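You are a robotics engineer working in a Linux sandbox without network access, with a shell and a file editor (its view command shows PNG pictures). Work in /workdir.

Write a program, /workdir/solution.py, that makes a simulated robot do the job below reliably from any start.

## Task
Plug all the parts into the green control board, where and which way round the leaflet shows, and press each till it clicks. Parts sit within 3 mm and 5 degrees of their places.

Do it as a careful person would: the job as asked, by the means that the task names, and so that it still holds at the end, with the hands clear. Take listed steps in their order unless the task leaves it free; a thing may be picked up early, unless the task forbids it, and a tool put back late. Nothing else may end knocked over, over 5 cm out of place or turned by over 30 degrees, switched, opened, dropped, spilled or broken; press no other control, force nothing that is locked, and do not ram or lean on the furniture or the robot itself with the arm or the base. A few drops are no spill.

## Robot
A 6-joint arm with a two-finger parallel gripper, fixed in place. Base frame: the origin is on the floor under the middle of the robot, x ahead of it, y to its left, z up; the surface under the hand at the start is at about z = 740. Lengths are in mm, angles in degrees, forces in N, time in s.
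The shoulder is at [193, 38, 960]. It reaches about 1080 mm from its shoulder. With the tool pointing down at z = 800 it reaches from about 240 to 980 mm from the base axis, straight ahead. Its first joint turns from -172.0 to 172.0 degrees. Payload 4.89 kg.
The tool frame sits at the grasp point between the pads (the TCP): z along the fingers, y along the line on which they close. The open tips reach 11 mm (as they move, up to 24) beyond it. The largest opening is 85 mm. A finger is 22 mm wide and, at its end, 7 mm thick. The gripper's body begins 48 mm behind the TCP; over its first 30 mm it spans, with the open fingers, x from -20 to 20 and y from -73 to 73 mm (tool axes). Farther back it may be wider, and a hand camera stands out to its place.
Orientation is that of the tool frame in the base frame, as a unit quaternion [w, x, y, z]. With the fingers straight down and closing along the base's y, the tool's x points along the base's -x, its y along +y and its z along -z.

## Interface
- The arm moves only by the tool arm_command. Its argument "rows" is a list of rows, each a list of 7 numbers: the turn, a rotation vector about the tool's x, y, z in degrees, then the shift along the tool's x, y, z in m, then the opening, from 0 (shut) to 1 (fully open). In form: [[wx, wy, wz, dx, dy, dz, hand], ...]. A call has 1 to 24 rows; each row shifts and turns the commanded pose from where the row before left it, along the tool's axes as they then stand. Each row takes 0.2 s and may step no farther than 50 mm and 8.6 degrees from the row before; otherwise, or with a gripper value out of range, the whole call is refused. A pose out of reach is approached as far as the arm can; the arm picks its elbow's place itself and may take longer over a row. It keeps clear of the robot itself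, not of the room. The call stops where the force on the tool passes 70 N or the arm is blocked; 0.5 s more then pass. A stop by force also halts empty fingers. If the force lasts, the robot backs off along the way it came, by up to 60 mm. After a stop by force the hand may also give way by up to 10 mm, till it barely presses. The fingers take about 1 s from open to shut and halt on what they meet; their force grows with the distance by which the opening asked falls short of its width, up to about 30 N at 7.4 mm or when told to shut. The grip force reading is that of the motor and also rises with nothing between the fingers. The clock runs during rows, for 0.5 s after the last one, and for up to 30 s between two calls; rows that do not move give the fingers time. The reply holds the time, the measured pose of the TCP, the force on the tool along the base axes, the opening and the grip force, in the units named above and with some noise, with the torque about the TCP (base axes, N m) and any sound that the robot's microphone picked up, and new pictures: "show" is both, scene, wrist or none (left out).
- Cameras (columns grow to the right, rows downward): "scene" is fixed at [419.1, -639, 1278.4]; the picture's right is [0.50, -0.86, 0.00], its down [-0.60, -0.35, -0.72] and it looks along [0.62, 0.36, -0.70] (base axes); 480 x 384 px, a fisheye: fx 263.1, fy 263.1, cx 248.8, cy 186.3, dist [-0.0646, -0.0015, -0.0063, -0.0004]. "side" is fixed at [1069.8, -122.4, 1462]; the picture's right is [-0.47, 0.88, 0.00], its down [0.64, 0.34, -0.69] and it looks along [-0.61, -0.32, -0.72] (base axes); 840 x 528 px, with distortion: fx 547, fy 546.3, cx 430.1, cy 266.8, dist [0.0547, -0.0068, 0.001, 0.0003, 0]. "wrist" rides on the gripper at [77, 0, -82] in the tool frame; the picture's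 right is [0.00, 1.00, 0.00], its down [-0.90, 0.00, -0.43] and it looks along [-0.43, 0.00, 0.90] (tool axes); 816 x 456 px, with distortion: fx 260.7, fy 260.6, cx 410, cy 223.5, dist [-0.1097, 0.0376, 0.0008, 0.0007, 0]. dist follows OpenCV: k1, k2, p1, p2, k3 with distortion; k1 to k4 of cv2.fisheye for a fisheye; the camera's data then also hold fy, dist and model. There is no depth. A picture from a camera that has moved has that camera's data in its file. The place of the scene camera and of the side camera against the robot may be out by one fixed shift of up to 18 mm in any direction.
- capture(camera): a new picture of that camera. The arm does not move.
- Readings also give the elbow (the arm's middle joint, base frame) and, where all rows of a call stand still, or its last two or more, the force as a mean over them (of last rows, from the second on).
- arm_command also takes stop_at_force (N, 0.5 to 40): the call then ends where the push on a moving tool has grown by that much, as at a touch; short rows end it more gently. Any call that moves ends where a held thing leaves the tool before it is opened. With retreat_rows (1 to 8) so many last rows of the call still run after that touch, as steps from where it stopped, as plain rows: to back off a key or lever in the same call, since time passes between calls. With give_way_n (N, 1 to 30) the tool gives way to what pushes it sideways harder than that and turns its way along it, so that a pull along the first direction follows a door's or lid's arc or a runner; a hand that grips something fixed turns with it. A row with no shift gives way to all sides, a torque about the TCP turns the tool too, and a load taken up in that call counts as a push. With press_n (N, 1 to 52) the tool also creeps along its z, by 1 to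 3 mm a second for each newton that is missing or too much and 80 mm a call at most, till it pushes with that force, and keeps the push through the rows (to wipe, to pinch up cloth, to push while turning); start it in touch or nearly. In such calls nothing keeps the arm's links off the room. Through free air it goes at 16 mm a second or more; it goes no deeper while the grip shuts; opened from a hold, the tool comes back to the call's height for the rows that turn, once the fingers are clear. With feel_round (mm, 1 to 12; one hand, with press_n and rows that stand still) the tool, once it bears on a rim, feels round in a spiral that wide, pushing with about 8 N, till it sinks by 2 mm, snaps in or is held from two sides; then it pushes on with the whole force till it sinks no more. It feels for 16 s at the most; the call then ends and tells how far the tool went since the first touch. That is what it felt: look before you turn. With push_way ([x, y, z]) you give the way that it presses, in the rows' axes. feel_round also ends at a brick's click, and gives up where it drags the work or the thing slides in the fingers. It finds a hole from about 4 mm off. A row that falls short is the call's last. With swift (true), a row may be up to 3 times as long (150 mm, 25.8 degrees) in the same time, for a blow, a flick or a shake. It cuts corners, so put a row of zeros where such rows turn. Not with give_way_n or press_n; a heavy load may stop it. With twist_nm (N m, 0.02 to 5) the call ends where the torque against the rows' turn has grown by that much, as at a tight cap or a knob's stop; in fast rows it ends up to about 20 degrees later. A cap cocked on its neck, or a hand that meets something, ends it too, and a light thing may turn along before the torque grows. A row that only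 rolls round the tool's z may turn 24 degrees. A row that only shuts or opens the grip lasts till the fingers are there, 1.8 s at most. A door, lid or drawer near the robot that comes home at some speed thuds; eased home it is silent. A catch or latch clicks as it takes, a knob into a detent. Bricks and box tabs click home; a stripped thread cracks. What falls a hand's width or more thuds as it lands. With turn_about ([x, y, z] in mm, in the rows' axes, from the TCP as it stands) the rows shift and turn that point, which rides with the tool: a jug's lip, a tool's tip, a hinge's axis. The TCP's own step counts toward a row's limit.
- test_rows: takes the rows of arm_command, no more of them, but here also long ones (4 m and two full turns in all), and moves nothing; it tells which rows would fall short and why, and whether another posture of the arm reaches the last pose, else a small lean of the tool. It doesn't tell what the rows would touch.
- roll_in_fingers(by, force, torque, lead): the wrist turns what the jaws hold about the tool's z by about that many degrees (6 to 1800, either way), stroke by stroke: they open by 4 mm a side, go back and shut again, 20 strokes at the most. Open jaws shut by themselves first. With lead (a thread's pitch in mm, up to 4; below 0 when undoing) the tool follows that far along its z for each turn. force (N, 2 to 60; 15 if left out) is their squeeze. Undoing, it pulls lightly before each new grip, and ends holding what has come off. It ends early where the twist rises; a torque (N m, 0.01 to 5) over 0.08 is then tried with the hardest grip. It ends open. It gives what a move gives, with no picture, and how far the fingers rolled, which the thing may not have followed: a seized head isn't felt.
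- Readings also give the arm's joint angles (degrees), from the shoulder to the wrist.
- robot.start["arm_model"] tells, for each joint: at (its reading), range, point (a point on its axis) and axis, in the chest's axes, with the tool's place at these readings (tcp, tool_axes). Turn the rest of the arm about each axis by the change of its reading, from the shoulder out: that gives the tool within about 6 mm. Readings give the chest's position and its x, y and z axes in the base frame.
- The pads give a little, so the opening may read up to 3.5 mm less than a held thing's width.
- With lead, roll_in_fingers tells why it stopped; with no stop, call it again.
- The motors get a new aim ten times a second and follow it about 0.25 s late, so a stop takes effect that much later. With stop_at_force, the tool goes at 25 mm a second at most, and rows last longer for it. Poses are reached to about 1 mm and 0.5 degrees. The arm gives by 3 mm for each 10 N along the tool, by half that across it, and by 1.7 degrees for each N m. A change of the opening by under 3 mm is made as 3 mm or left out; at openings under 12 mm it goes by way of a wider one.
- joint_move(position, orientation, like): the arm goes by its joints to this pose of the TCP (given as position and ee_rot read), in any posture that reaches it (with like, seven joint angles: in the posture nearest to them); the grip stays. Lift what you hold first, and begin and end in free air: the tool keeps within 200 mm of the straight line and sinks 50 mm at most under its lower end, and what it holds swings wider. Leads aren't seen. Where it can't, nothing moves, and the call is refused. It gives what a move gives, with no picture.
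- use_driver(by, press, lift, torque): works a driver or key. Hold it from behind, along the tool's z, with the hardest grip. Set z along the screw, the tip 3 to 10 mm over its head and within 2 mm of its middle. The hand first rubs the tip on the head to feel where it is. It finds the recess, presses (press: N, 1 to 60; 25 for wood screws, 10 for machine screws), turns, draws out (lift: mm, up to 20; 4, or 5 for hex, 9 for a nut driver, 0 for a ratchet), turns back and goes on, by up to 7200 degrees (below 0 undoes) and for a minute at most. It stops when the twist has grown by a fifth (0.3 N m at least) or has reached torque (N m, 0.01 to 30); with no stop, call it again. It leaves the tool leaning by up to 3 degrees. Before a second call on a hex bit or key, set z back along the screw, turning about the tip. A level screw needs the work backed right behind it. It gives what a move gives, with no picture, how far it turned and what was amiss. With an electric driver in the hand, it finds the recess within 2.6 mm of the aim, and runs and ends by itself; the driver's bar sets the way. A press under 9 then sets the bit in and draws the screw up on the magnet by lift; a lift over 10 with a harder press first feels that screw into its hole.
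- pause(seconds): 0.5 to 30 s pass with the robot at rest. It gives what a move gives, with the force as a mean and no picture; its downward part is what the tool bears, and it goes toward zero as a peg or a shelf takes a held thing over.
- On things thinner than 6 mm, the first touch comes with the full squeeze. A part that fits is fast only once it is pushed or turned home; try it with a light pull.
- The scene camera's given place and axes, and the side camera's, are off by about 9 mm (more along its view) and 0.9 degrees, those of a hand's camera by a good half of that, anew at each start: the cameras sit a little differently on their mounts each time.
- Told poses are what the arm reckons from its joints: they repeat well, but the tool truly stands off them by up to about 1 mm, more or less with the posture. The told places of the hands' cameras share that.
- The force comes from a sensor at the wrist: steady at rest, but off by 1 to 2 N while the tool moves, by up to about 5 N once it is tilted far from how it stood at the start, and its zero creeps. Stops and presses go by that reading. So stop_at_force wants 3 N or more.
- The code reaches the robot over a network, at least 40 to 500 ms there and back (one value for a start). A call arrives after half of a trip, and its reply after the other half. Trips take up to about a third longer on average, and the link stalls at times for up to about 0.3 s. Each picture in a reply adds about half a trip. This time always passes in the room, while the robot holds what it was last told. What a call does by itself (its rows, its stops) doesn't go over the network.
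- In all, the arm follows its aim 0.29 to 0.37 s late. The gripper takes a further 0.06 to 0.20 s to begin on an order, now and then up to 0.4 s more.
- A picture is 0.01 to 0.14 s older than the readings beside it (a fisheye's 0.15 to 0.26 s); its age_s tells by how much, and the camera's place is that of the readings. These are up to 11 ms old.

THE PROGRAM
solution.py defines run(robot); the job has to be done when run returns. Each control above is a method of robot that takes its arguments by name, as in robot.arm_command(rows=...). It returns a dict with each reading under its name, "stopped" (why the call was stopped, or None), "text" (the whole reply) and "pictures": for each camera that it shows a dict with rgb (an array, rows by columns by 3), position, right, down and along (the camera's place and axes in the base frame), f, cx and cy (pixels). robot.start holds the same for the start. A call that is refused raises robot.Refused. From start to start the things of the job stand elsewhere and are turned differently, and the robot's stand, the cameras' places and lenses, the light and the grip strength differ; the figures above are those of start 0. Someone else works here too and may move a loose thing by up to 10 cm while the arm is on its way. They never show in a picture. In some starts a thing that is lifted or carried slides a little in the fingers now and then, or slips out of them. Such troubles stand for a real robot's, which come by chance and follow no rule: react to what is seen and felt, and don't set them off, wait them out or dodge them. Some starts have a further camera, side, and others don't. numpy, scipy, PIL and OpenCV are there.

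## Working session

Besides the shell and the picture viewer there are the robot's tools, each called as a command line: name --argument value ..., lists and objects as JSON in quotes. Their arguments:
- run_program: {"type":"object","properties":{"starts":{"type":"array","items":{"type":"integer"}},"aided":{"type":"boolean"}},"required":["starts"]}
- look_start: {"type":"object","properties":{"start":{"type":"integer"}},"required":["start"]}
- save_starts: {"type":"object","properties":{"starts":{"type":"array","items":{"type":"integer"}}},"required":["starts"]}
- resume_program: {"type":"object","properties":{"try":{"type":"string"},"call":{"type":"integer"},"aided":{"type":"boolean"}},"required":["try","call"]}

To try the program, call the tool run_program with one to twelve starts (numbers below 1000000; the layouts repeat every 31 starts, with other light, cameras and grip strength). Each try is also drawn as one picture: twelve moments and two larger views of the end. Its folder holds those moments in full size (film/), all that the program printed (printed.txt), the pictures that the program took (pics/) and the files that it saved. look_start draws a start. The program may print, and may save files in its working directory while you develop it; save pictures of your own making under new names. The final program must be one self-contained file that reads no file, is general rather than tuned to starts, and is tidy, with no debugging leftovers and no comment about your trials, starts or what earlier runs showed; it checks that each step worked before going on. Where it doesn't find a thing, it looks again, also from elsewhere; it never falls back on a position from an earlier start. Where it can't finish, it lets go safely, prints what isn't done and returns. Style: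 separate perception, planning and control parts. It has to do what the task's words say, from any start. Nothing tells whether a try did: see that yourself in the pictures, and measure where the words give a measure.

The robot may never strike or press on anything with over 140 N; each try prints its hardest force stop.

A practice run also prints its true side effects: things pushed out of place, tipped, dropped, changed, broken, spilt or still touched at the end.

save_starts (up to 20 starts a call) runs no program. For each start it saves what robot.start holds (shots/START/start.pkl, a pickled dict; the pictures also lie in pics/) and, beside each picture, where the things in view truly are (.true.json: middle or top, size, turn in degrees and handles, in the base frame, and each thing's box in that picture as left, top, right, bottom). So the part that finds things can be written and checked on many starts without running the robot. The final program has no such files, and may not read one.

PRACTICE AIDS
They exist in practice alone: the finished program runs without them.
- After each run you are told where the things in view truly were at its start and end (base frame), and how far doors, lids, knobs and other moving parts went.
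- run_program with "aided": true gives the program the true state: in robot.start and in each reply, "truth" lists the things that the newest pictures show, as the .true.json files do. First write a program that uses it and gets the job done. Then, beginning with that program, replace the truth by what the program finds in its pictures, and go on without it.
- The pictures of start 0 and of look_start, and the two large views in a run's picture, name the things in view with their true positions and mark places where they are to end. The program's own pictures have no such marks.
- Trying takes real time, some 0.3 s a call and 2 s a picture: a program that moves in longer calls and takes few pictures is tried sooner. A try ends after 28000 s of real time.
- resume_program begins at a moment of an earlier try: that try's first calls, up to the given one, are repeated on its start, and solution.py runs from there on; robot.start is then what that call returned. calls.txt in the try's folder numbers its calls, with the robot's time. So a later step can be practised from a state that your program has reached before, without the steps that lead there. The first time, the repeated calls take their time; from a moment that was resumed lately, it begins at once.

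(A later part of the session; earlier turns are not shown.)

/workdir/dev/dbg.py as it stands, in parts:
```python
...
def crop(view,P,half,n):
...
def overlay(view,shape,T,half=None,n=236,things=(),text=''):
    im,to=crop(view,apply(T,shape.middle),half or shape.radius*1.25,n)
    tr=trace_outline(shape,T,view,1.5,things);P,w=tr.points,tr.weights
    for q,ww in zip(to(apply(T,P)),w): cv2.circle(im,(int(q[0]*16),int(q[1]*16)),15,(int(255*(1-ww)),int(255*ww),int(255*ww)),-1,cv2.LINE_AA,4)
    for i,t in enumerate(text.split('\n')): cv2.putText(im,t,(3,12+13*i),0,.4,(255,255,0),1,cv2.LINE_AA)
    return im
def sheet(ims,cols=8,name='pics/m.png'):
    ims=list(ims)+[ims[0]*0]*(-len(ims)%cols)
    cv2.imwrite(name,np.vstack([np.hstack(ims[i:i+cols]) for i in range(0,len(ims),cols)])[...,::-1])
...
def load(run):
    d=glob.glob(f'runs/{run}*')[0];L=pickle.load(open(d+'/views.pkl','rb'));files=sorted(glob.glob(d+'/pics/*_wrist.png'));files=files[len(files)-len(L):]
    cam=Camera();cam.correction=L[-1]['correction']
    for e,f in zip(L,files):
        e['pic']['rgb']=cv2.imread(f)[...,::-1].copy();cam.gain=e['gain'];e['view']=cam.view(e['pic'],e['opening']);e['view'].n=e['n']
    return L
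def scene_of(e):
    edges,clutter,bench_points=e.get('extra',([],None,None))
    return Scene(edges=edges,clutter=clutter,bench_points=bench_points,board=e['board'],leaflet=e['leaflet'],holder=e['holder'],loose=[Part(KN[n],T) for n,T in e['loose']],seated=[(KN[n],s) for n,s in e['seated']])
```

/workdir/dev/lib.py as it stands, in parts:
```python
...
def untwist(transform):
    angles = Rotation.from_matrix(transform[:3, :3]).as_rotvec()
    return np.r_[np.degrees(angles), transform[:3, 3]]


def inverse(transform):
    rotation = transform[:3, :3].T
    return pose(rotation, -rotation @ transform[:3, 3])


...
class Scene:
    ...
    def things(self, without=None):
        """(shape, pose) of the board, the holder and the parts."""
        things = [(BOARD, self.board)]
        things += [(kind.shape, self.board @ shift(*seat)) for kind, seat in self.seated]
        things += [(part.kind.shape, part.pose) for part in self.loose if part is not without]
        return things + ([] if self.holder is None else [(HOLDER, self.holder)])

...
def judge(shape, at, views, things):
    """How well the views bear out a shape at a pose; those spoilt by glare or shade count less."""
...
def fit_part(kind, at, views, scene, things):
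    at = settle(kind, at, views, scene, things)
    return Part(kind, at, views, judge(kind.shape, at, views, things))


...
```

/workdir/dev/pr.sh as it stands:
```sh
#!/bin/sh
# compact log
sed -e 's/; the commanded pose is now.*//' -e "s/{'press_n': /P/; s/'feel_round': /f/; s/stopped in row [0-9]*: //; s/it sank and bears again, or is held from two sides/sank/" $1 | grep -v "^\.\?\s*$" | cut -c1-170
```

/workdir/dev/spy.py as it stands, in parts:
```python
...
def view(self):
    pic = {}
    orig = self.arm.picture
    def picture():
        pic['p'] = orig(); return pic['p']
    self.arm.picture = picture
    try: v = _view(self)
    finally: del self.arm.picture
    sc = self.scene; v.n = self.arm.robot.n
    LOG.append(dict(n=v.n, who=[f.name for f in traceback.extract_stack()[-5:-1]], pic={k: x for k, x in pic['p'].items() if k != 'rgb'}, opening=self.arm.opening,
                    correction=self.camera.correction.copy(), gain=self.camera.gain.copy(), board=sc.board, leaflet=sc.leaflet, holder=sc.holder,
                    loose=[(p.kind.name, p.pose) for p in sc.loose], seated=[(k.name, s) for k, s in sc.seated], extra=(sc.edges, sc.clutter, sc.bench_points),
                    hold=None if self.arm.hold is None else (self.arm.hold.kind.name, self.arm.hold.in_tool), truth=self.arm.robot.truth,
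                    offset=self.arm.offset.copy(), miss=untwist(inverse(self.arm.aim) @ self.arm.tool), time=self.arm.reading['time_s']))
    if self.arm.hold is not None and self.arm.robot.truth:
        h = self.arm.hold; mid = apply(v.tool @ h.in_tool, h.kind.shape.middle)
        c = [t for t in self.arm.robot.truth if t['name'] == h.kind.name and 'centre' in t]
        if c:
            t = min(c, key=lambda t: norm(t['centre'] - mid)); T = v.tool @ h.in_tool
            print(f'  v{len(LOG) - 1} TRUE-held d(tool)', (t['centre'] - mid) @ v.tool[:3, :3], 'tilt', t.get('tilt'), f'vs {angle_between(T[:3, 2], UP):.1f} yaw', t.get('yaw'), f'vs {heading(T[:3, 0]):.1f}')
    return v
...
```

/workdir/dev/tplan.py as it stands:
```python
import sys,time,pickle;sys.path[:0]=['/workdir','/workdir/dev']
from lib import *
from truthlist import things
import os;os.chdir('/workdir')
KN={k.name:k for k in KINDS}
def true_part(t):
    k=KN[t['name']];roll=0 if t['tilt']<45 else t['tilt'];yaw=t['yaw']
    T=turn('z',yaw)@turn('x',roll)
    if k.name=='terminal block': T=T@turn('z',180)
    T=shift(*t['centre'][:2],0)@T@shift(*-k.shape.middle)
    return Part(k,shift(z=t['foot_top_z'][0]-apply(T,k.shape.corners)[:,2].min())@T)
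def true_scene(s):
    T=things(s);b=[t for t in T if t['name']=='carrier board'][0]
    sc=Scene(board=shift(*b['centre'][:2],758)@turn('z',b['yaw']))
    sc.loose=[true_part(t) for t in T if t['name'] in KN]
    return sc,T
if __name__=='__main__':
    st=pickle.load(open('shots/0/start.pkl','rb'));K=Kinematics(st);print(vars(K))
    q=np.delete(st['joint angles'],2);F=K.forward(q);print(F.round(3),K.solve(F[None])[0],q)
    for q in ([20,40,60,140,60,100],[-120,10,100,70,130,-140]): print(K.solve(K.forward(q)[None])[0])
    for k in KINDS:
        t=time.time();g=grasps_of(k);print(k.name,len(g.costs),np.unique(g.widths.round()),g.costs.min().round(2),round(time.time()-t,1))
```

View /workdir/pics/m.png

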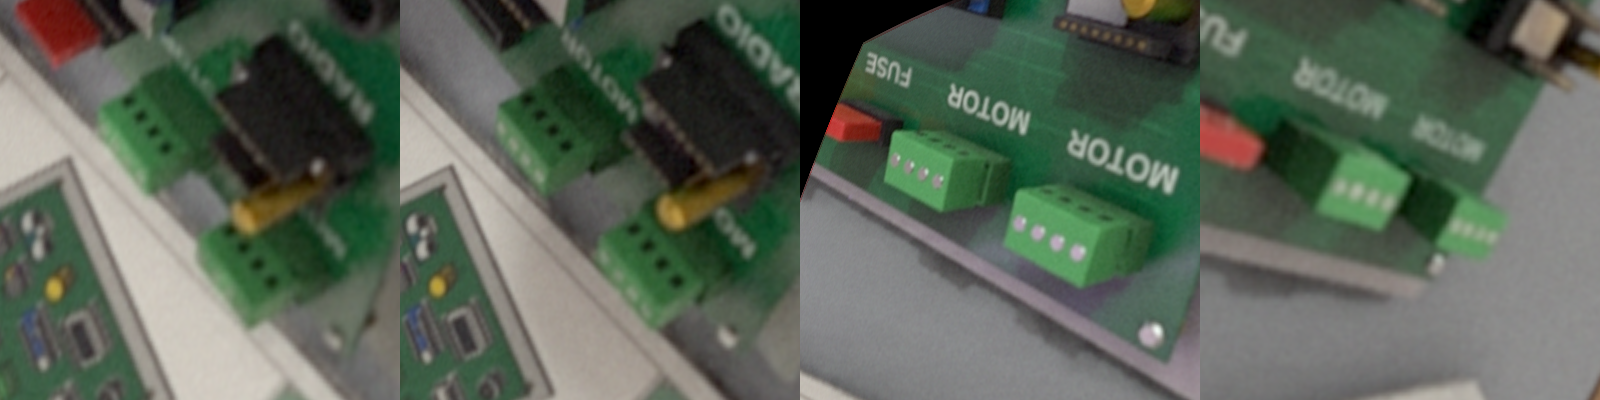

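```bash
cd /workdir && cat > /tmp/a.py <<'EOF'
import sys;sys.path.insert(0,'/workdir/dev')
from dbg import *
L=load('016_start58');k=KN['distance sensor'];ims=[]
for a,b in ((81,83),(96,98),(102,104)):
    sc=scene_of(L[81 if a==81 else 96]);part=[p for p in sc.loose if p.kind is k][0];things=sc.things(part)
    print(inverse(sc.holder)@part.pose)
    vs=[e['view'] for e in L[a:b]]
    f=fit_part(k,part.pose,vs,sc,things);print(f.verdict,f.verdict.score,untwist(inverse(part.pose)@f.pose),judge(k.shape,part.pose,vs,things))
    w=[p for p in scene_of(L[b]).loose if p.kind is k][0];print(judge(k.shape,w.pose,vs,things),judge(k.shape,w.pose,vs,things).score)
    for v in vs:
        ims.append(crop(v,part.middle,36,300)[0]);ims.append(overlay(v,k.shape,f.pose,36,300,things));ims.append(overlay(v,k.shape,w.pose,36,300,things))
sheet(ims,6)
EOF
python3 /tmp/a.py
```

```text
[[-1.    0.    0.   78.13]
 [-0.   -1.   -0.    1.11]
 [ 0.   -0.    1.    5.79]
 [ 0.    0.    0.    1.  ]]
Verdict(evidence=np.float64(141.21451513748687), colour=np.float64(0.6665547467147742), outline=np.float64(0.7982937159314503), faint=np.float64(0.5666952481990123)) 173.03332036387718 [ 3.25  0.13  0.03  0.18  1.43 -1.88] Verdict(evidence=np.float64(147.4722842944666), colour=np.float64(0.6453877333725822), outline=np.float64(0.7600288514649592), faint=np.float64(0.5399261135070457))
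Verdict(evidence=np.float64(283.43302641477806), colour=np.float64(0.7254251511039673), outline=np.float64(0.4940994690667482), faint=np.float64(0.36425738355974013)) 235.265878447761
[[-1.   -0.    0.   77.95]
 [ 0.   -1.   -0.    0.99]
 [ 0.   -0.    1.    5.35]
 [ 0.    0.    0.    1.  ]]
Verdict(evidence=np.float64(146.34816107126647), colour=np.float64(0.667172014816786), outline=np.float64(0.700387411621095), faint=np.float64(0.5638464111480012)) 164.16078161058581 [ 1.75  5.38  0.83 -1.69  0.88 -0.9 ] Verdict(evidence=np.float64(129.66722057118614), colour=np.float64(0.6519180266615081), outline=np.float64(0.7367603772132285), faint=np.float64(0.5768195883218031))
Verdict(evidence=np.float64(320.65959559743845), colour=np.float64(0.7339840935714861), outline=np.float64(0.5752503176749063), faint=np.float64(0.5740492691288913)) 339.2946040780507
[[-1.   -0.    0.   77.95]
 [ 0.   -1.   -0.    0.99]
 [ 0.   -0.    1.    5.35]
 [ 0.    0.    0.    1.  ]]
Verdict(evidence=np.float64(113.17167046196013), colour=np.float64(0.6828002593259861), outline=np.float64(0.7551661824097133), faint=np.float64(0.5809690388072931)) 136.9867963328829 [ 3.64  2.24  0.77 -0.85  1.88 -2.54] Verdict(evidence=np.float64(91.80337222112304), colour=np.float64(0.6610120306714897), outline=np.float64(0.6980727462053455), faint=np.float64(0.554479028468761))
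Verdict(evidence=np.float64(326.24419564735643), colour=np.float64(0.7412018150777585), outline=np.float64(0.5388440780262304), faint=np.float64(0.4909584713934297)) 315.87511595137926
```

View /workdir/pics/m.png

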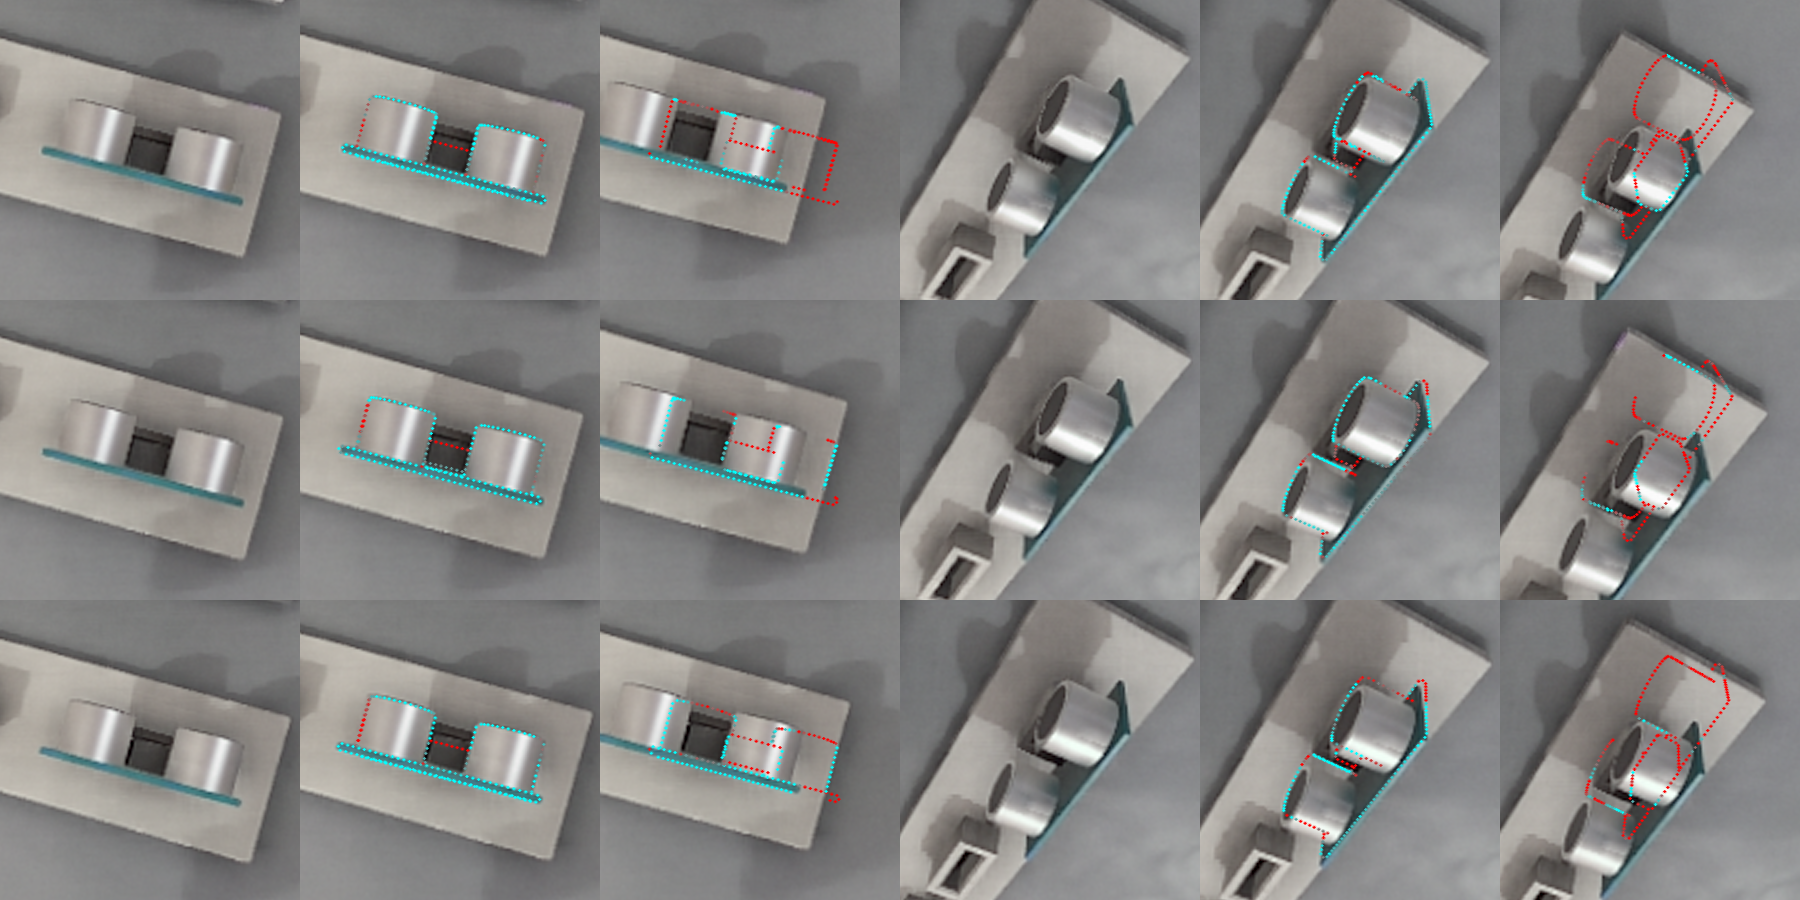

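```bash
cd /workdir && cat > dev/tr.sh <<'EOF'
#!/bin/sh
# troubles only
for r in runs/$1*; do echo "#### $r"; /workdir/dev/pr.sh $r/printed.txt | grep -B${2:-0} "^[a-zA-Z][a-z ]*: \|False\|nudge\|pocket\|P30\|P42\|thud\|holder now\|gone\|fingertips\|Trace\|Error\|in hand -\?[1-9]\|Not plugged" | cut -c1-160; done
EOF
chmod +x dev/tr.sh; dev/tr.sh 016 | sed '/start58/,/GAVE/{/start59/,$!d}' ; for s in 35 59; do dev/pr.sh runs/016_start$s/printed.txt | grep "^==\| board \|went=\[" | cut -c1-110 | awk '/^==/{n=$2" "$3} /went/{print n, $0}' ; done
```

```text
#### runs/016_start33
  v36 pressed radio module False part in seat frame [ 0.93 -0.84  0.57 -0.91 -0.75  4.4 ]
#### runs/016_start35
radio module: the part has slipped out of the fingers
--
   #341 t848.1 P30.0} heard=None went=None F=[-2.9, -3.7, 26.0] w=18.8 :: None
   #342 t850.4 P42.0} heard=None went=None F=[-5.6, -0.6, 41.0] w=19.1 :: None
  v67 pressed blade fuse False part in seat frame [ 0.97 -1.13 -0.89  2.84  3.26 -0.77]
--
blade fuse: the part can't be set there as it is now held
  v69 in hand 8.00 [0.23 0.   0.19] 0.50745106 down [-0.9   0.    0.43]
#### runs/016_start37
motor driver: the part has slipped out of the fingers
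--
relay: the part can't be set there as it is now held
--
terminal block: the part has slipped out of the fingers
#### runs/016_start38
#### runs/016_start59
motor driver    #113 t318.6 P10.0, f3.0} heard=None went=[-1.3, 0.7, -3.2] F=[2.1, 0.5, 1.2] w=18.0 :: sank
blade fuse    #339 t843.5 P10.0, f3.0} heard=None went=[-2.1, -3.3, -2.2] F=[1.3, -8.5, 7.6] w=18.8 :: None
blade fuse    #387 t958.4 P10.0, f3.0} heard=None went=[-3.2, 0.9, -1.5] F=[-1.1, 0.7, 2.2] w=19.1 :: sank
motor driver    #76 t185.6 P10.0, f3.0} heard=None went=[-0.2, -0.9, -3.3] F=[-0.4, 0.0, 1.5] w=18.1 :: sank
radio module    #158 t332.4 P10.0, f3.0} heard=None went=[-0.9, -1.0, -3.6] F=[-0.1, -1.9, 2.1] w=17.8 :: sank
relay call    #219 t444.0 P10.0, f3.0} heard=None went=[-0.6, -2.2, -3.2] F=[0.6, -4.3, -1.7] w=18.9 :: sank
terminal block    #275 t555.9 P10.0, f3.0} heard=None went=[-0.4, -0.4, -4.8] F=[-0.5, -0.8, 2.8] w=12.9 :: sank
terminal block    #308 t607.3 P10.0, f3.0} heard=None went=[-0.6, -0.9, -4.9] F=[1.0, -1.8, -0.6] w=20.7 :: sank
display module    #369 t726.5 P10.0, f3.0} heard=None went=[0.1, -0.8, -3.3] F=[-0.5, -0.1, 1.2] w=40.0 :: sank
```

```bash
cd /workdir && dev/pr.sh runs/016_start35/printed.txt | sed -n '/== radio/,/== relay/p;/== blade/,/== displ/p' | cut -c1-150;  dev/pr.sh runs/016_start37/printed.txt | grep -B6 -A8 "^[a-z ]*: " | cut -c1-150; dev/pr.sh runs/016_start33/printed.txt | sed -n '/== radio/,/== relay/p;/== dist/,/== speed/p' | cut -c1-150
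```

```text
== radio module call 118 t 328.8 loose 10 cpu 71
  v29 study radio module [ev 1705 c 0.77 o 0.66 q 0.51 f 0.33] up [-0.  1.  0.] moved 0.13
  v29 plan radio module socket [29.7] [1.29] [1.4] lean 65.00 then 25.00 tips 0.60
  v30 confirm [ 0.   -0.53 -0.    0.09  0.   -0.3 ] [ev 2316 c 0.82 o 0.69 q 0.57 f 0.40]
  v30 touch 0.60 None
  v30 grip 29.90 29.70 [2.0, 0.3, 1.7] [ 0.07 -0.11  0.12  0.79  0.24  0.39]
   #137 t372.4 {} heard=None went=None F=[2.3, -0.3, 1.1] w=0.0 :: the held thing left the tool
radio module: the part has slipped out of the fingers
  v32 board [-0.   -0.01 -0.12  0.  ] 5
  v32 found radio module [ 446.77 -241.    764.76] [ev 2700 c 0.84 o 0.33 q 0.28 f 0.40]
  v32 found radio module [ 538.75 -304.6   752.6 ] [ev 971 c 0.66 o 0.75 q 0.49 f 0.40]
  v32 found radio module [ 466.18 -239.06  748.83] [ev 688 c 0.75 o 0.35 q 0.26 f 0.40]
  v34 study radio module [ev 1194 c 0.62 o 0.60 q 0.37 f 0.40] up [-0.  0.  1.] moved 0.03
  v34 plan radio module socket [17.8] [0.41] [0.21] lean 0.00 then 0.00 tips 9.30
  v35 confirm [-0.    0.    0.04 -0.55 -0.13  0.  ] [ev 1012 c 0.51 o 0.65 q 0.33 f 0.40]
  v35 touch 9.30 None
  v35 grip 18.00 17.80 [0.2, -0.1, 0.8] [ 0.   -0.    0.06  0.15  0.17  0.32]
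  v37 in hand 0.00 [0. 0. 0.] 0.8310131 down [ 0. -0.  1.]
  v37 board [ 0.04  0.12 -0.09  0.  ] 6
  v37 enter [-0.29  0.04  3.49]
   #164 t433.2 P10.0} heard=None went=None F=[1.7, 0.1, 9.0] w=17.7 :: None
   #165 t435.5 P20.0} heard=snap went=None F=[0.2, 2.6, 19.0] w=18.0 :: None
  v37 pressed radio module True part in seat frame [ 0.    0.11  0.34 -0.86 -0.05 -0.51]
== relay call 169 t 443.3 loose 11 cpu 87
== blade fuse call 291 t 716.2 loose 7 cpu 113
  v59 study blade fuse [ev 1055 c 0.76 o 0.74 q 0.57 f 0.72] up [0. 1. 0.] moved 0.16
  v59 plan blade fuse bench [18.8] [1.18] [0.63] lean 0.00 then 0.00 tips 0.60
  v60 confirm [ 0.    0.42  0.   -0.16  0.    0.39] [ev 980 c 0.69 o 0.82 q 0.56 f 0.69]
  v60 touch 0.60 None
  v60 grip 18.80 18.80 [0.4, -0.3, -0.1] [ 0.    0.    0.27  0.05 -0.28 -0.02]
  v62 in hand 0.00 [0. 0. 0.] 0.63733584 down [ 0.   -0.01  1.  ]
  v62 set down bench 0.41
  v64 study blade fuse [ev 1108 c 0.81 o 0.74 q 0.60 f 0.69] up [0. 1. 0.] moved 0.50
  v64 plan blade fuse socket [18.8] [3.14] [1.66] lean 65.00 then 25.00 tips 0.60
  v65 confirm [ 0.   -0.05  0.    0.09  0.   -0.11] [ev 990 c 0.71 o 0.66 q 0.46 f 0.80]
  v65 touch 0.60 None
  v65 grip 18.80 18.80 [-1.1, 0.5, -3.5] [ 0.07 -0.02 -0.01  0.42  0.04 -0.06]
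  v67 in hand 0.00 [1.17 0.   0.94] 0.8085903 down [ 0.42 -0.    0.91]
  v67 board [ 0.05  0.49 -0.18  0.  ] 9
  v67 enter [-0.22 -0.13  7.5 ]
   #338 t826.1 P10.0} heard=None went=None F=[0.1, 3.5, 8.8] w=18.8 :: None
  v67 enter [-0.12 -0.43  5.2 ]
   #339 t843.5 P10.0, f3.0} heard=None went=[-2.1, -3.3, -2.2] F=[1.3, -8.5, 7.6] w=18.8 :: None
   #340 t845.7 P20.0} heard=None went=None F=[-1.7, -5.3, 20.2] w=18.8 :: None
   #341 t848.1 P30.0} heard=None went=None F=[-2.9, -3.7, 26.0] w=18.8 :: None
   #342 t850.4 P42.0} heard=None went=None F=[-5.6, -0.6, 41.0] w=19.1 :: None
  v67 pressed blade fuse False part in seat frame [ 0.97 -1.13 -0.89  2.84  3.26 -0.77]
  v68 in hand 0.00 [-3.11  0.   -2.51] 0.3961055 down [0.42 0.01 0.91]
  v68 board [-0.68  2.35 -0.95  0.  ] 9
blade fuse: the part can't be set there as it is now held
  v69 in hand 8.00 [0.23 0.   0.19] 0.50745106 down [-0.9   0.    0.43]
  v69 set down bench 0.35
  v71 study blade fuse [ev 1043 c 0.73 o 0.86 q 0.63 f 0.75] up [0. 1. 0.] moved 0.62
  v71 plan blade fuse socket [18.8] [3.71] [2.15] lean 60.00 then 30.00 tips 0.60
  v72 confirm [ 0.    0.29  0.    0.2   0.   -1.39] [ev 1034 c 0.78 o 0.65 q 0.51 f 0.61]
  v72 touch 0.60 0.21
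  v72 grip 18.80 18.80 [-2.4, 1.4, -2.4] [-0.02  0.26 -0.09  0.33  0.83 -0.  ]
  v74 in hand 0.00 [0. 0. 0.] 0.82772607 down [ 0.5  -0.    0.87]
  v74 board [ 0.02 -0.06 -0.25  0.  ] 7
  v74 enter [-0.43  0.45  4.68]
   #386 t945.2 P10.0} heard=None went=None F=[-1.6, 2.1, 9.6] w=18.8 :: None
  v74 enter [-0.12  0.05  3.68]
   #387 t958.4 P10.0, f3.0} heard=None went=[-3.2, 0.9, -1.5] F=[-1.1, 0.7, 2.2] w=19.1 :: sank
   #388 t960.8 P20.0} heard=snap went=None F=[-3.1, 4.0, 19.1] w=19.1 :: None
  v74 pressed blade fuse True part in seat frame [ 0.67 -0.45  3.32  1.84 -0.2  -1.89]
== display module call 392 t 968.5 loose 6 cpu 130
  v20 study motor driver [ev 748 c 0.71 o 0.71 q 0.50 f 0.60] up [-0. -0.  1.] moved 0.35
  v20 plan motor driver socket [17.8] [0.5] [0.26] lean 0.00 then 0.00 tips 7.54
  v21 confirm [ 0.    0.   -0.27 -0.31 -0.13  0.  ] [ev 648 c 0.58 o 0.57 q 0.33 f 0.60]
  v21 touch 7.54 None
  v21 grip 18.00 17.80 [0.1, -0.6, 0.4] [-0.19 -0.31  0.34  0.09 -0.32 -0.56]
   #81 t223.9 {} heard=None went=None F=[0.0, 0.1, 0.3] w=0.0 :: the held thing left the tool
motor driver: the part has slipped out of the fingers
  v23 board [ 0.03  0.38 -0.01  0.  ] 12
  v23 found motor driver [ 348.88 -527.22  748.62] [ev 1017 c 0.73 o 0.72 q 0.52 f 0.49]
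  v25 study motor driver [ev 927 c 0.72 o 0.72 q 0.52 f 0.64] up [-0.    1.   -0.04] moved 0.17
  v25 plan motor driver bench [23.7] [1.74] [2.79] lean 27.10 then 65.00 tips 0.60
  v26 confirm [ 0.    0.97 -0.04  0.15 -0.04 -1.01] [ev 318 c 0.54 o 0.41 q 0.22 f 0.30]
  v26 touch 0.60 0.15
  v26 grip 24.10 23.70 [0.1, 1.6, 1.4] [-0.06  0.26 -0.24  0.24 -0.02  0.44]
  v28 in hand 0.00 [0. 0. 0.] 0.58860177 down [-0.91 -0.    0.41]
--
  v50 plan relay socket [18.8] [1.26] [1.33] lean 40.00 then 50.00 tips 0.60
  v51 confirm [-0.    0.07 -0.    0.22  0.   -1.45] [ev 1561 c 0.71 o 0.88 q 0.62 f 0.40]
  v51 touch 0.60 0.10
  v51 grip 19.10 18.80 [1.8, 1.1, 0.5] [ 0.05  0.25 -0.1  -0.32  0.43  0.  ]
  v53 in hand 0.00 [11.96  0.    8.81] 0.35781837 down [-0.77  0.    0.64]
  v53 board [-0.13  0.24 -0.09  0.  ] 4
relay: the part can't be set there as it is now held
  v54 in hand 0.00 [-11.96  -0.    -8.81] 0.608207 down [ 0.64 -0.    0.77]
  v54 set down bench 0.52
  v56 study relay [ev 1800 c 0.78 o 0.76 q 0.59 f 0.40] up [0. 1. 0.] moved 1.22
  v56 plan relay socket [18.8] [1.19] [1.06] lean 60.00 then 30.00 tips 2.57
  v57 confirm [-0.   -0.38 -0.    0.12  0.   -0.12] [ev 1695 c 0.73 o 0.74 q 0.54 f 0.40]
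  v57 touch 2.57 None
  v57 grip 18.70 18.80 [3.2, 2.7, 0.7] [ 0.17  0.12 -0.02  0.28 -0.   -0.78]
  v59 in hand 0.00 [0. 0. 0.] 0.77021104 down [ 0.5  -0.    0.87]
--
  v66 study terminal block [ev 1556 c 0.68 o 0.66 q 0.45 f 0.70] up [ 0.    1.   -0.01] moved 0.63
  v66 plan terminal block socket [20.6] [1.3] [0.84] lean 65.55 then 25.00 tips 1.01
  v67 confirm [-0.   -0.54  0.01  0.17 -0.01 -0.54] [ev 1251 c 0.54 o 0.38 q 0.20 f 0.51]
  v67 touch 1.01 0.41
  v67 grip 20.90 20.60 [0.7, -3.0, -2.5] [-0.07  0.36 -0.52  0.02  0.69  0.26]
   #339 t735.8 {} heard=None went=None F=[0.1, -2.2, -2.3] w=0.0 :: the held thing left the tool
terminal block: the part has slipped out of the fingers
  v69 board [-0.08 -0.08 -0.32  0.  ] 10
  v69 found terminal block [ 423.27 -452.72  746.18] [ev 1469 c 0.70 o 0.84 q 0.58 f 0.63]
  v71 study terminal block [ev 1652 c 0.72 o 0.79 q 0.57 f 0.74] up [ 0.    1.   -0.01] moved 0.31
  v71 plan terminal block socket [20.6] [1.34] [1.2] lean 50.55 then 40.00 tips 0.60
  v72 confirm [-0.    0.27 -0.    0.07 -0.   -0.32] [ev 1543 c 0.68 o 0.44 q 0.30 f 0.69]
  v72 touch 0.60 None
  v72 grip 21.20 20.60 [-1.1, -3.1, -1.2] [ 0.09  0.01 -0.12 -0.59 -0.11 -0.26]
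  v74 in hand 0.00 [0. 0. 0.] 0.8092121 down [0.64 0.   0.77]
== radio module call 117 t 280.8 loose 12 cpu 66
  v28 study radio module [ev 1310 c 0.72 o 0.70 q 0.50 f 0.40] up [0. 1. 0.] moved 0.58
  v28 plan radio module bench [29.7] [1.56] [2.39] lean 25.00 then 65.00 tips 0.60
  v29 confirm [-0.    0.43 -0.    0.7   0.   -0.31] [ev 1835 c 0.72 o 0.79 q 0.57 f 0.40]
  v29 touch 0.60 None
  v29 grip 30.00 29.70 [-0.1, 1.1, 0.3] [ 0.02  0.07 -0.39 -0.39  0.16  0.15]
  v31 in hand 0.00 [0. 0. 0.] 0.6920076 down [-0.91  0.    0.42]
  v31 set down bench 0.34
  v33 study radio module [ev 960 c 0.55 o 0.67 q 0.37 f 0.40] up [ 0. -0.  1.] moved 0.53
  v33 plan radio module socket [17.8] [0.41] [0.21] lean 0.00 then 0.00 tips 9.30
  v34 confirm [ 0.    0.   -0.08 -0.72  0.06  0.  ] [ev 953 c 0.61 o 0.69 q 0.42 f 0.40]
  v34 touch 9.30 None
  v34 grip 18.10 17.80 [0.4, 0.3, 0.9] [-0.03 -0.11 -0.24  0.3  -0.2   0.44]
  v36 in hand 0.00 [0. 0. 0.] 0.6518261 down [ 0. -0.  1.]
  v36 board [ 0.   -0.22 -0.29  0.  ] 7
  v36 enter [-0.69  0.12  4.49]
   #161 t372.3 P10.0} heard=None went=None F=[-1.3, -1.1, 9.7] w=17.6 :: None
  v36 enter [-0.62  0.2   4.39]
   #162 t376.6 P10.0, f3.0} heard=None went=[-1.8, -0.3, -0.2] F=[1.7, -0.4, 0.5] w=17.6 :: sank
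  v36 pressed radio module False part in seat frame [ 0.93 -0.84  0.57 -0.91 -0.75  4.4 ]
  v37 in hand 0.00 [0. 0. 0.] 0.6595253 down [0. 0. 1.]
  v37 board [-0.    0.08 -0.23  0.  ] 7
  v37 enter [-0.13  0.14  4.29]
   #172 t391.6 P10.0} heard=None went=None F=[-3.0, 1.7, 9.9] w=17.6 :: None
  v37 enter [-0.34  0.2   4.09]
   #173 t399.2 P10.0, f3.0} heard=None went=[-0.1, -0.5, -3.3] F=[0.1, 0.8, 2.3] w=17.6 :: sank
   #174 t401.2 P20.0} heard=snap went=None F=[-4.2, -1.7, 20.0] w=18.1 :: None
  v37 pressed radio module True part in seat frame [ 0.16  0.7   0.06 -0.75  0.01 -0.51]
== relay call 178 t 407.5 loose 11 cpu 81
== distance sensor call 449 t 943.0 loose 4 cpu 167
  v84 study distance sensor [ev 3958 c 0.82 o 0.90 q 0.73 f 0.58] up [-0.12  0.98  0.16] moved 1.72
  v84 plan distance sensor socket [44.99] [0.81] [1.64] lean 36.44 then 45.00 tips 0.38
  v85 confirm [-0.71 -0.06  0.53  0.17  0.1   0.12] [ev 1105 c 0.66 o 0.77 q 0.51 f 0.72]
  v85 touch 1.01 -0.12
  v85 grip 44.80 44.99 [1.6, -1.3, 1.7] [ 0.14  0.04  0.03  0.04 -0.34 -0.34]
  v87 in hand 0.00 [0. 0. 0.] 0.75876945 down [-0.7  -0.    0.71]
  v87 board [0.17 0.3  0.65 0.  ] 4
   #477 t995.3 P20.0} heard=snap went=None F=[-0.8, 1.4, 19.8] w=44.8 :: None
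  v87 pressed distance sensor True part in seat frame [ 0.34 -0.16  0.25 -0.58  0.53 -0.34]
== speed knob call 481 t 1001.6 loose 3 cpu 177
```

```bash
cd /workdir && for r in runs/01[3456]*; do dev/pr.sh $r/printed.txt | awk -v R=$r '/^==/{n=$2} /TRUE-held/{p2=p1; p1=$0} /in hand/ && !/0.00 \[0. 0. 0.\]/{print R, n, $0; if(p2!="") {print "      ", substr(p2,1,90); print "      ", substr(p1,1,90)}; w=1; next} w&&/pressed|set down/{print "      ", $0; w=0}' | sed 's/runs\///; s/part in seat frame//; s/TRUE-held//' | cut -c1-140; done; for s in 33 37 38 58 59; do dev/pr.sh runs/016_start$s/printed.txt | sed -n '/== blade/,/== displ/p' | grep "plan\|enter\|#\|pressed" | cut -c1-120; done
```

```text
013_start3 processor   v17 in hand 0.00 [0.68 0.   1.36] 0.56694394 down [0.08 0.   1.  ]
         v16  d(tool) [ 0.49 -0.85  0.09] tilt 0 vs 0.1 yaw 35.0 vs 35.2
         v17  d(tool) [-0.14  0.34  2.81] tilt 1 vs 0.2 yaw -90.0 vs -89.8
         v17 pressed True [-0.23  0.18 -0.  ] [-0.15  0.38  0.56] [0.5, -0.1, 0.3]
013_start3 radio   File "solution.py", line 2140, in handle
         v26  d(tool) [ 0.17 -0.51 -0.62] tilt 0 vs 0.3 yaw -161.0 vs -161.5
         v27  d(tool) [ 0.91 -0.25 -0.38] tilt 0 vs 0.0 yaw -90.0 vs -89.7
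013_start5 motor   v33 in hand 0.00 [0.4 0.  0.3] 0.6741909 down [ 0.01 -0.    1.  ]
         v32  d(tool) [-0.23  0.36 -0.56] tilt 0 vs 0.1 yaw -146.0 vs -145.7
         v33  d(tool) [0.68 0.58 0.57] tilt 0 vs 0.2 yaw -179.0 vs -179.4
         v33 pressed True [ 1.05 -1.43  0.21] [-1.72  0.37  0.2 ] [-0.4, -0.3, 0.2]
014_start1 motor   v27 in hand 0.00 [0.69 0.   0.5 ] 0.78629977 down [0. 0. 1.]
         v26  d(tool) [-0.08  0.02 -0.41] tilt 0 vs 0.1 yaw -31.0 vs -31.5
         v27  d(tool) [-0.47  0.95  0.94] tilt 1 vs 0.1 yaw -179.0 vs -178.9
         v27 pressed motor driver True  [-0.12  0.02 -0.19 -0.66  0.39 -0.23]
014_start1 relay   v48 in hand 0.00 [1.21 0.   0.89] 0.7644658 down [0.63 0.   0.77]
         v47  d(tool) [-0.17  0.61 -0.72] tilt 90 vs 90.0 yaw -80.0 vs -79.2
         v48  d(tool) [-0.16 -0.29  1.94] tilt 1 vs 0.3 yaw 1.0 vs 1.1
         v48 pressed relay True  [ 0.07 -0.1  -0.42 -0.36 -0.79  1.66]
014_start1 terminal   v58 in hand 2.00 [2.16 0.   1.54] 0.76220167 down [0.57 0.   0.82]
         v57  d(tool) [0.57 0.16 1.39] tilt 90 vs 90.5 yaw 162.0 vs 162.0
         v58  d(tool) [ 2.08 -0.23  2.28] tilt 2 vs 0.2 yaw 1.0 vs 1.4
         v58 pressed terminal block True  [-0.02  0.2  -0.2  -0.11 -0.62  1.05]
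014_start1 blade   v68 in hand 0.00 [0.4 0.  0.3] 0.72364515 down [0.7  0.01 0.71]
         v67  d(tool) [ 0.2  -0.77 -0.26] tilt 90 vs 90.0 yaw 80.0 vs 80.3
         v68  d(tool) [-1.39  0.2   1.2 ] tilt 2 vs 0.4 yaw 2.0 vs 1.4
         v68 pressed blade fuse False  [ 0.82  0.73 -0.68 -0.12  0.36  4.22]
014_start1 blade   v69 in hand 0.00 [0.4 0.  0.3] 0.7861219 down [0.7  0.   0.71]
         v68  d(tool) [-1.39  0.2   1.2 ] tilt 2 vs 0.4 yaw 2.0 vs 1.4
         v69  d(tool) [-0.47  0.19  0.67] tilt 5 vs 0.2 yaw 1.0 vs 1.2
         v69 pressed blade fuse True  [ 0.54  1.02 -0.72 -0.28 -0.46 -1.03]
014_start5 radio   v46 in hand 0.00 [0.53 0.   3.36] 0.81177557 down [-0.  0.  1.]
         v45  d(tool) [ 0.43 -0.08 -1.51] tilt 91 vs 90.0 yaw 84.0 vs 82.8
         v46  d(tool) [ 0.39 -0.61  2.21] tilt 92 vs 90.3 yaw -30.0 vs -30.2
         v46 set down bench 0.99
014_start5 radio   v56 in hand 0.00 [1.32 0.   0.99] 0.7516288 down [0.01 0.   1.  ]
         v55  d(tool) [ 1.73 -0.6  -1.43] tilt 0 vs 0.0 yaw 121.0 vs 120.4
         v56  d(tool) [ 1.92 -0.69  0.64] tilt 0 vs 0.2 yaw -179.0 vs -179.4
         v56 pressed radio module True  [ 0.23 -0.18  0.2   0.64  0.14  1.55]
015_start10 blade   v71 in hand 0.00 [-1.18  0.   -0.92] 0.65020835 down [ 0.57 -0.    0.82]
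         v70  d(tool) [-0.49  0.4  -0.39] tilt 2 vs 0.3 yaw 74.0 vs 73.9
         v71  d(tool) [-1.55  0.41 -1.34] tilt 8 vs 0.3 yaw 73.0 vs 73.5
         v71 pressed blade fuse False  [-0.42  1.38 -1.18  0.47 -3.26  0.87]
015_start10 blade   v72 in hand 0.00 [-1.18  0.   -0.92] 0.5436194 down [0.58 0.   0.82]
         v71  d(tool) [-1.55  0.41 -1.34] tilt 8 vs 0.3 yaw 73.0 vs 73.5
         v72  d(tool) [-1.54  0.67 -1.98] tilt 15 vs 0.2 yaw 73.0 vs 72.7
         v72 pressed blade fuse False  [ 0.23 -0.75  2.19 -0.2  -6.34  2.44]
015_start10 blade   v73 in hand 0.00 [-2.6   0.    0.89] 0.6541632 down [-0.82  0.    0.58]
         v72  d(tool) [-1.54  0.67 -1.98] tilt 15 vs 0.2 yaw 73.0 vs 72.7
         v73  d(tool) [-2.76  0.49 -0.83] tilt 60 vs 90.0 yaw 29.0 vs 29.9
         v73 set down bench 2.09
015_start3 motor   v27 in hand 0.00 [0.67 0.   0.52] 0.8303469 down [-0.01 -0.    1.  ]
         v26  d(tool) [ 0.24 -1.04 -0.4 ] tilt 0 vs 0.2 yaw -162.0 vs -162.4
         v27  d(tool) [ 0.35 -0.47  1.46] tilt 0 vs 0.1 yaw -90.0 vs -89.8
         v27 pressed motor driver True  [-0.08  0.09 -0.13  0.55  0.32  0.6 ]
015_start5 distance   v91 in hand 0.00 [0.91 0.   0.78] 0.86324656 down [0.42 0.   0.91]
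         v90  d(tool) [-0.8   0.11 -0.95] tilt 90 vs 90.0 yaw 120.0 vs 120.3
         v91  d(tool) [-0.5   0.79  0.12] tilt 3 vs 0.1 yaw -178.0 vs -179.2
         v91 pressed distance sensor True  [ 1.23  0.74 -1.81 -0.43  3.51 -1.98]
016_start35 blade   v67 in hand 0.00 [1.17 0.   0.94] 0.8085903 down [ 0.42 -0.    0.91]
         v67 pressed blade fuse False  [ 0.97 -1.13 -0.89  2.84  3.26 -0.77]
016_start35 blade   v68 in hand 0.00 [-3.11  0.   -2.51] 0.3961055 down [0.42 0.01 0.91]
016_start35 blade   v69 in hand 8.00 [0.23 0.   0.19] 0.50745106 down [-0.9   0.    0.43]
         v69 set down bench 0.35
016_start37 relay   v53 in hand 0.00 [11.96  0.    8.81] 0.35781837 down [-0.77  0.    0.64]
016_start37 relay   v54 in hand 0.00 [-11.96  -0.    -8.81] 0.608207 down [ 0.64 -0.    0.77]
         v54 set down bench 0.52
016_start38 distance   v85 in hand 0.00 [0.36 0.   0.27] 0.79476106 down [ 0.7  -0.    0.71]
016_start38 distance   v87 in hand 0.00 [0.28 0.   0.21] 0.81610554 down [ 0.7  -0.    0.71]
         v87 pressed distance sensor True  [0.19 0.13 0.39 0.25 0.74 0.02]
016_start58 distance   v80 in hand 0.00 [1.88 0.   1.41] 0.82216096 down [-0.91  0.    0.42]
         v88 pressed distance sensor False  [ 0.4  -0.13 -0.53  1.3   3.28  0.18]
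016_start58 distance   v89 in hand 0.00 [2.17 0.   1.85] 0.43542662 down [-0.77  0.    0.64]
016_start58 distance   v90 in hand 0.00 [-3.58  0.   -3.05] 0.33606917 down [0. 0. 1.]
         v90 set down bench -4.00
016_start59 radio   v35 in hand 0.00 [1.04 0.   0.78] 0.60707414 down [-0.01  0.    1.  ]
         v35 pressed radio module True  [ 0.19  1.16  0.01  0.41 -0.27  1.13]
016_start59 relay   v45 in hand 0.00 [0.41 0.   0.29] 0.7134688 down [-0.7   0.    0.71]
         v45 pressed relay True  [ 0.02  0.58  0.73  1.14 -1.09 -0.4 ]
016_start59 terminal   v50 in hand 0.00 [-0.4   0.   -0.29] 0.7532249 down [-0.91  0.    0.42]
         v50 set down bench 2.86
016_start59 terminal   v60 in hand 0.00 [0.81 0.   0.59] 0.7634221 down [ 0.64 -0.01  0.77]
         v60 pressed terminal block True  [ 0.22  0.71  0.29 -0.34 -1.4   0.48]
016_start59 speed   v87 in hand 0.00 [0.28 0.   0.2 ] 0.41756934 down [0.18 0.   0.98]
         v87 pressed speed knob True  [-0.03 -0.06 -0.12 -1.   -0.08 -0.18]
  v64 plan blade fuse bench [18.8] [1.19] [0.63] lean 0.00 then 0.00 tips 0.60
  v69 plan blade fuse socket [18.8] [3.14] [1.66] lean 65.00 then 25.00 tips 0.60
  v72 enter [-0.32  0.12  4.9 ]
   #384 t815.4 P10.0} heard=None went=None F=[-0.2, -1.5, 9.2] w=18.9 :: None
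  v72 enter [-0.11  0.05  3.8 ]
   #385 t822.5 P10.0, f3.0} heard=None went=[-0.5, -0.5, -1.8] F=[1.8, -1.0, 1.5] w=18.9 :: sank
   #386 t824.5 P20.0} heard=snap went=None F=[-2.2, -2.9, 18.5] w=18.9 :: None
  v72 pressed blade fuse True part in seat frame [ 0.   -0.63  0.9  -0.08 -0.66 -2.39]
  v81 plan blade fuse bench [18.8] [1.18] [0.63] lean 0.00 then 0.00 tips 0.60
  v86 plan blade fuse socket [18.8] [3.14] [1.66] lean 65.00 then 25.00 tips 0.60
  v89 enter [-0.06  0.37  6.3 ]
   #455 t948.9 P10.0} heard=None went=None F=[0.3, 0.7, 9.7] w=18.7 :: None
   #456 t950.9 P20.0} heard=snap went=None F=[-1.0, 2.7, 19.8] w=18.7 :: None
  v89 pressed blade fuse True part in seat frame [-0.09  0.23 -0.11 -0.29  0.61 -2.13]
  v67 plan blade fuse socket [18.8] [3.14] [1.66] lean 65.00 then 25.00 tips 0.60
  v70 enter [-0.16  0.    6.03]
   #355 t731.5 P10.0} heard=None went=None F=[-1.0, 0.8, 9.6] w=18.8 :: None
   #356 t733.5 P20.0} heard=snap went=None F=[-1.7, 2.0, 20.4] w=18.8 :: None
  v70 pressed blade fuse True part in seat frame [-0.02  0.21 -0.21  0.11  0.09 -0.87]
  v62 plan blade fuse socket [18.79] [5.19] [3.12] lean 45.00 then 45.00 tips 0.60
  v65 enter [0.12 0.64 6.37]
   #337 t725.4 P10.0} heard=None went=None F=[0.4, -0.7, 9.6] w=18.7 :: None
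   #338 t727.5 P20.0} heard=snap went=None F=[-1.3, 1.3, 20.1] w=18.7 :: None
  v65 pressed blade fuse True part in seat frame [-0.3   0.07  0.32  0.06  0.4  -0.66]
  v62 plan blade fuse socket [18.79] [5.19] [3.12] lean 45.00 then 45.00 tips 0.60
  v65 enter [0.26 0.18 6.87]
   #340 t666.2 P10.0} heard=None went=None F=[0.0, -4.0, 9.5] w=18.9 :: None
   #341 t668.1 P20.0} heard=snap went=None F=[-0.3, -6.2, 21.1] w=18.9 :: None
  v65 pressed blade fuse True part in seat frame [-0.13 -0.22 -0.15  0.05 -0.32 -1.48]
```

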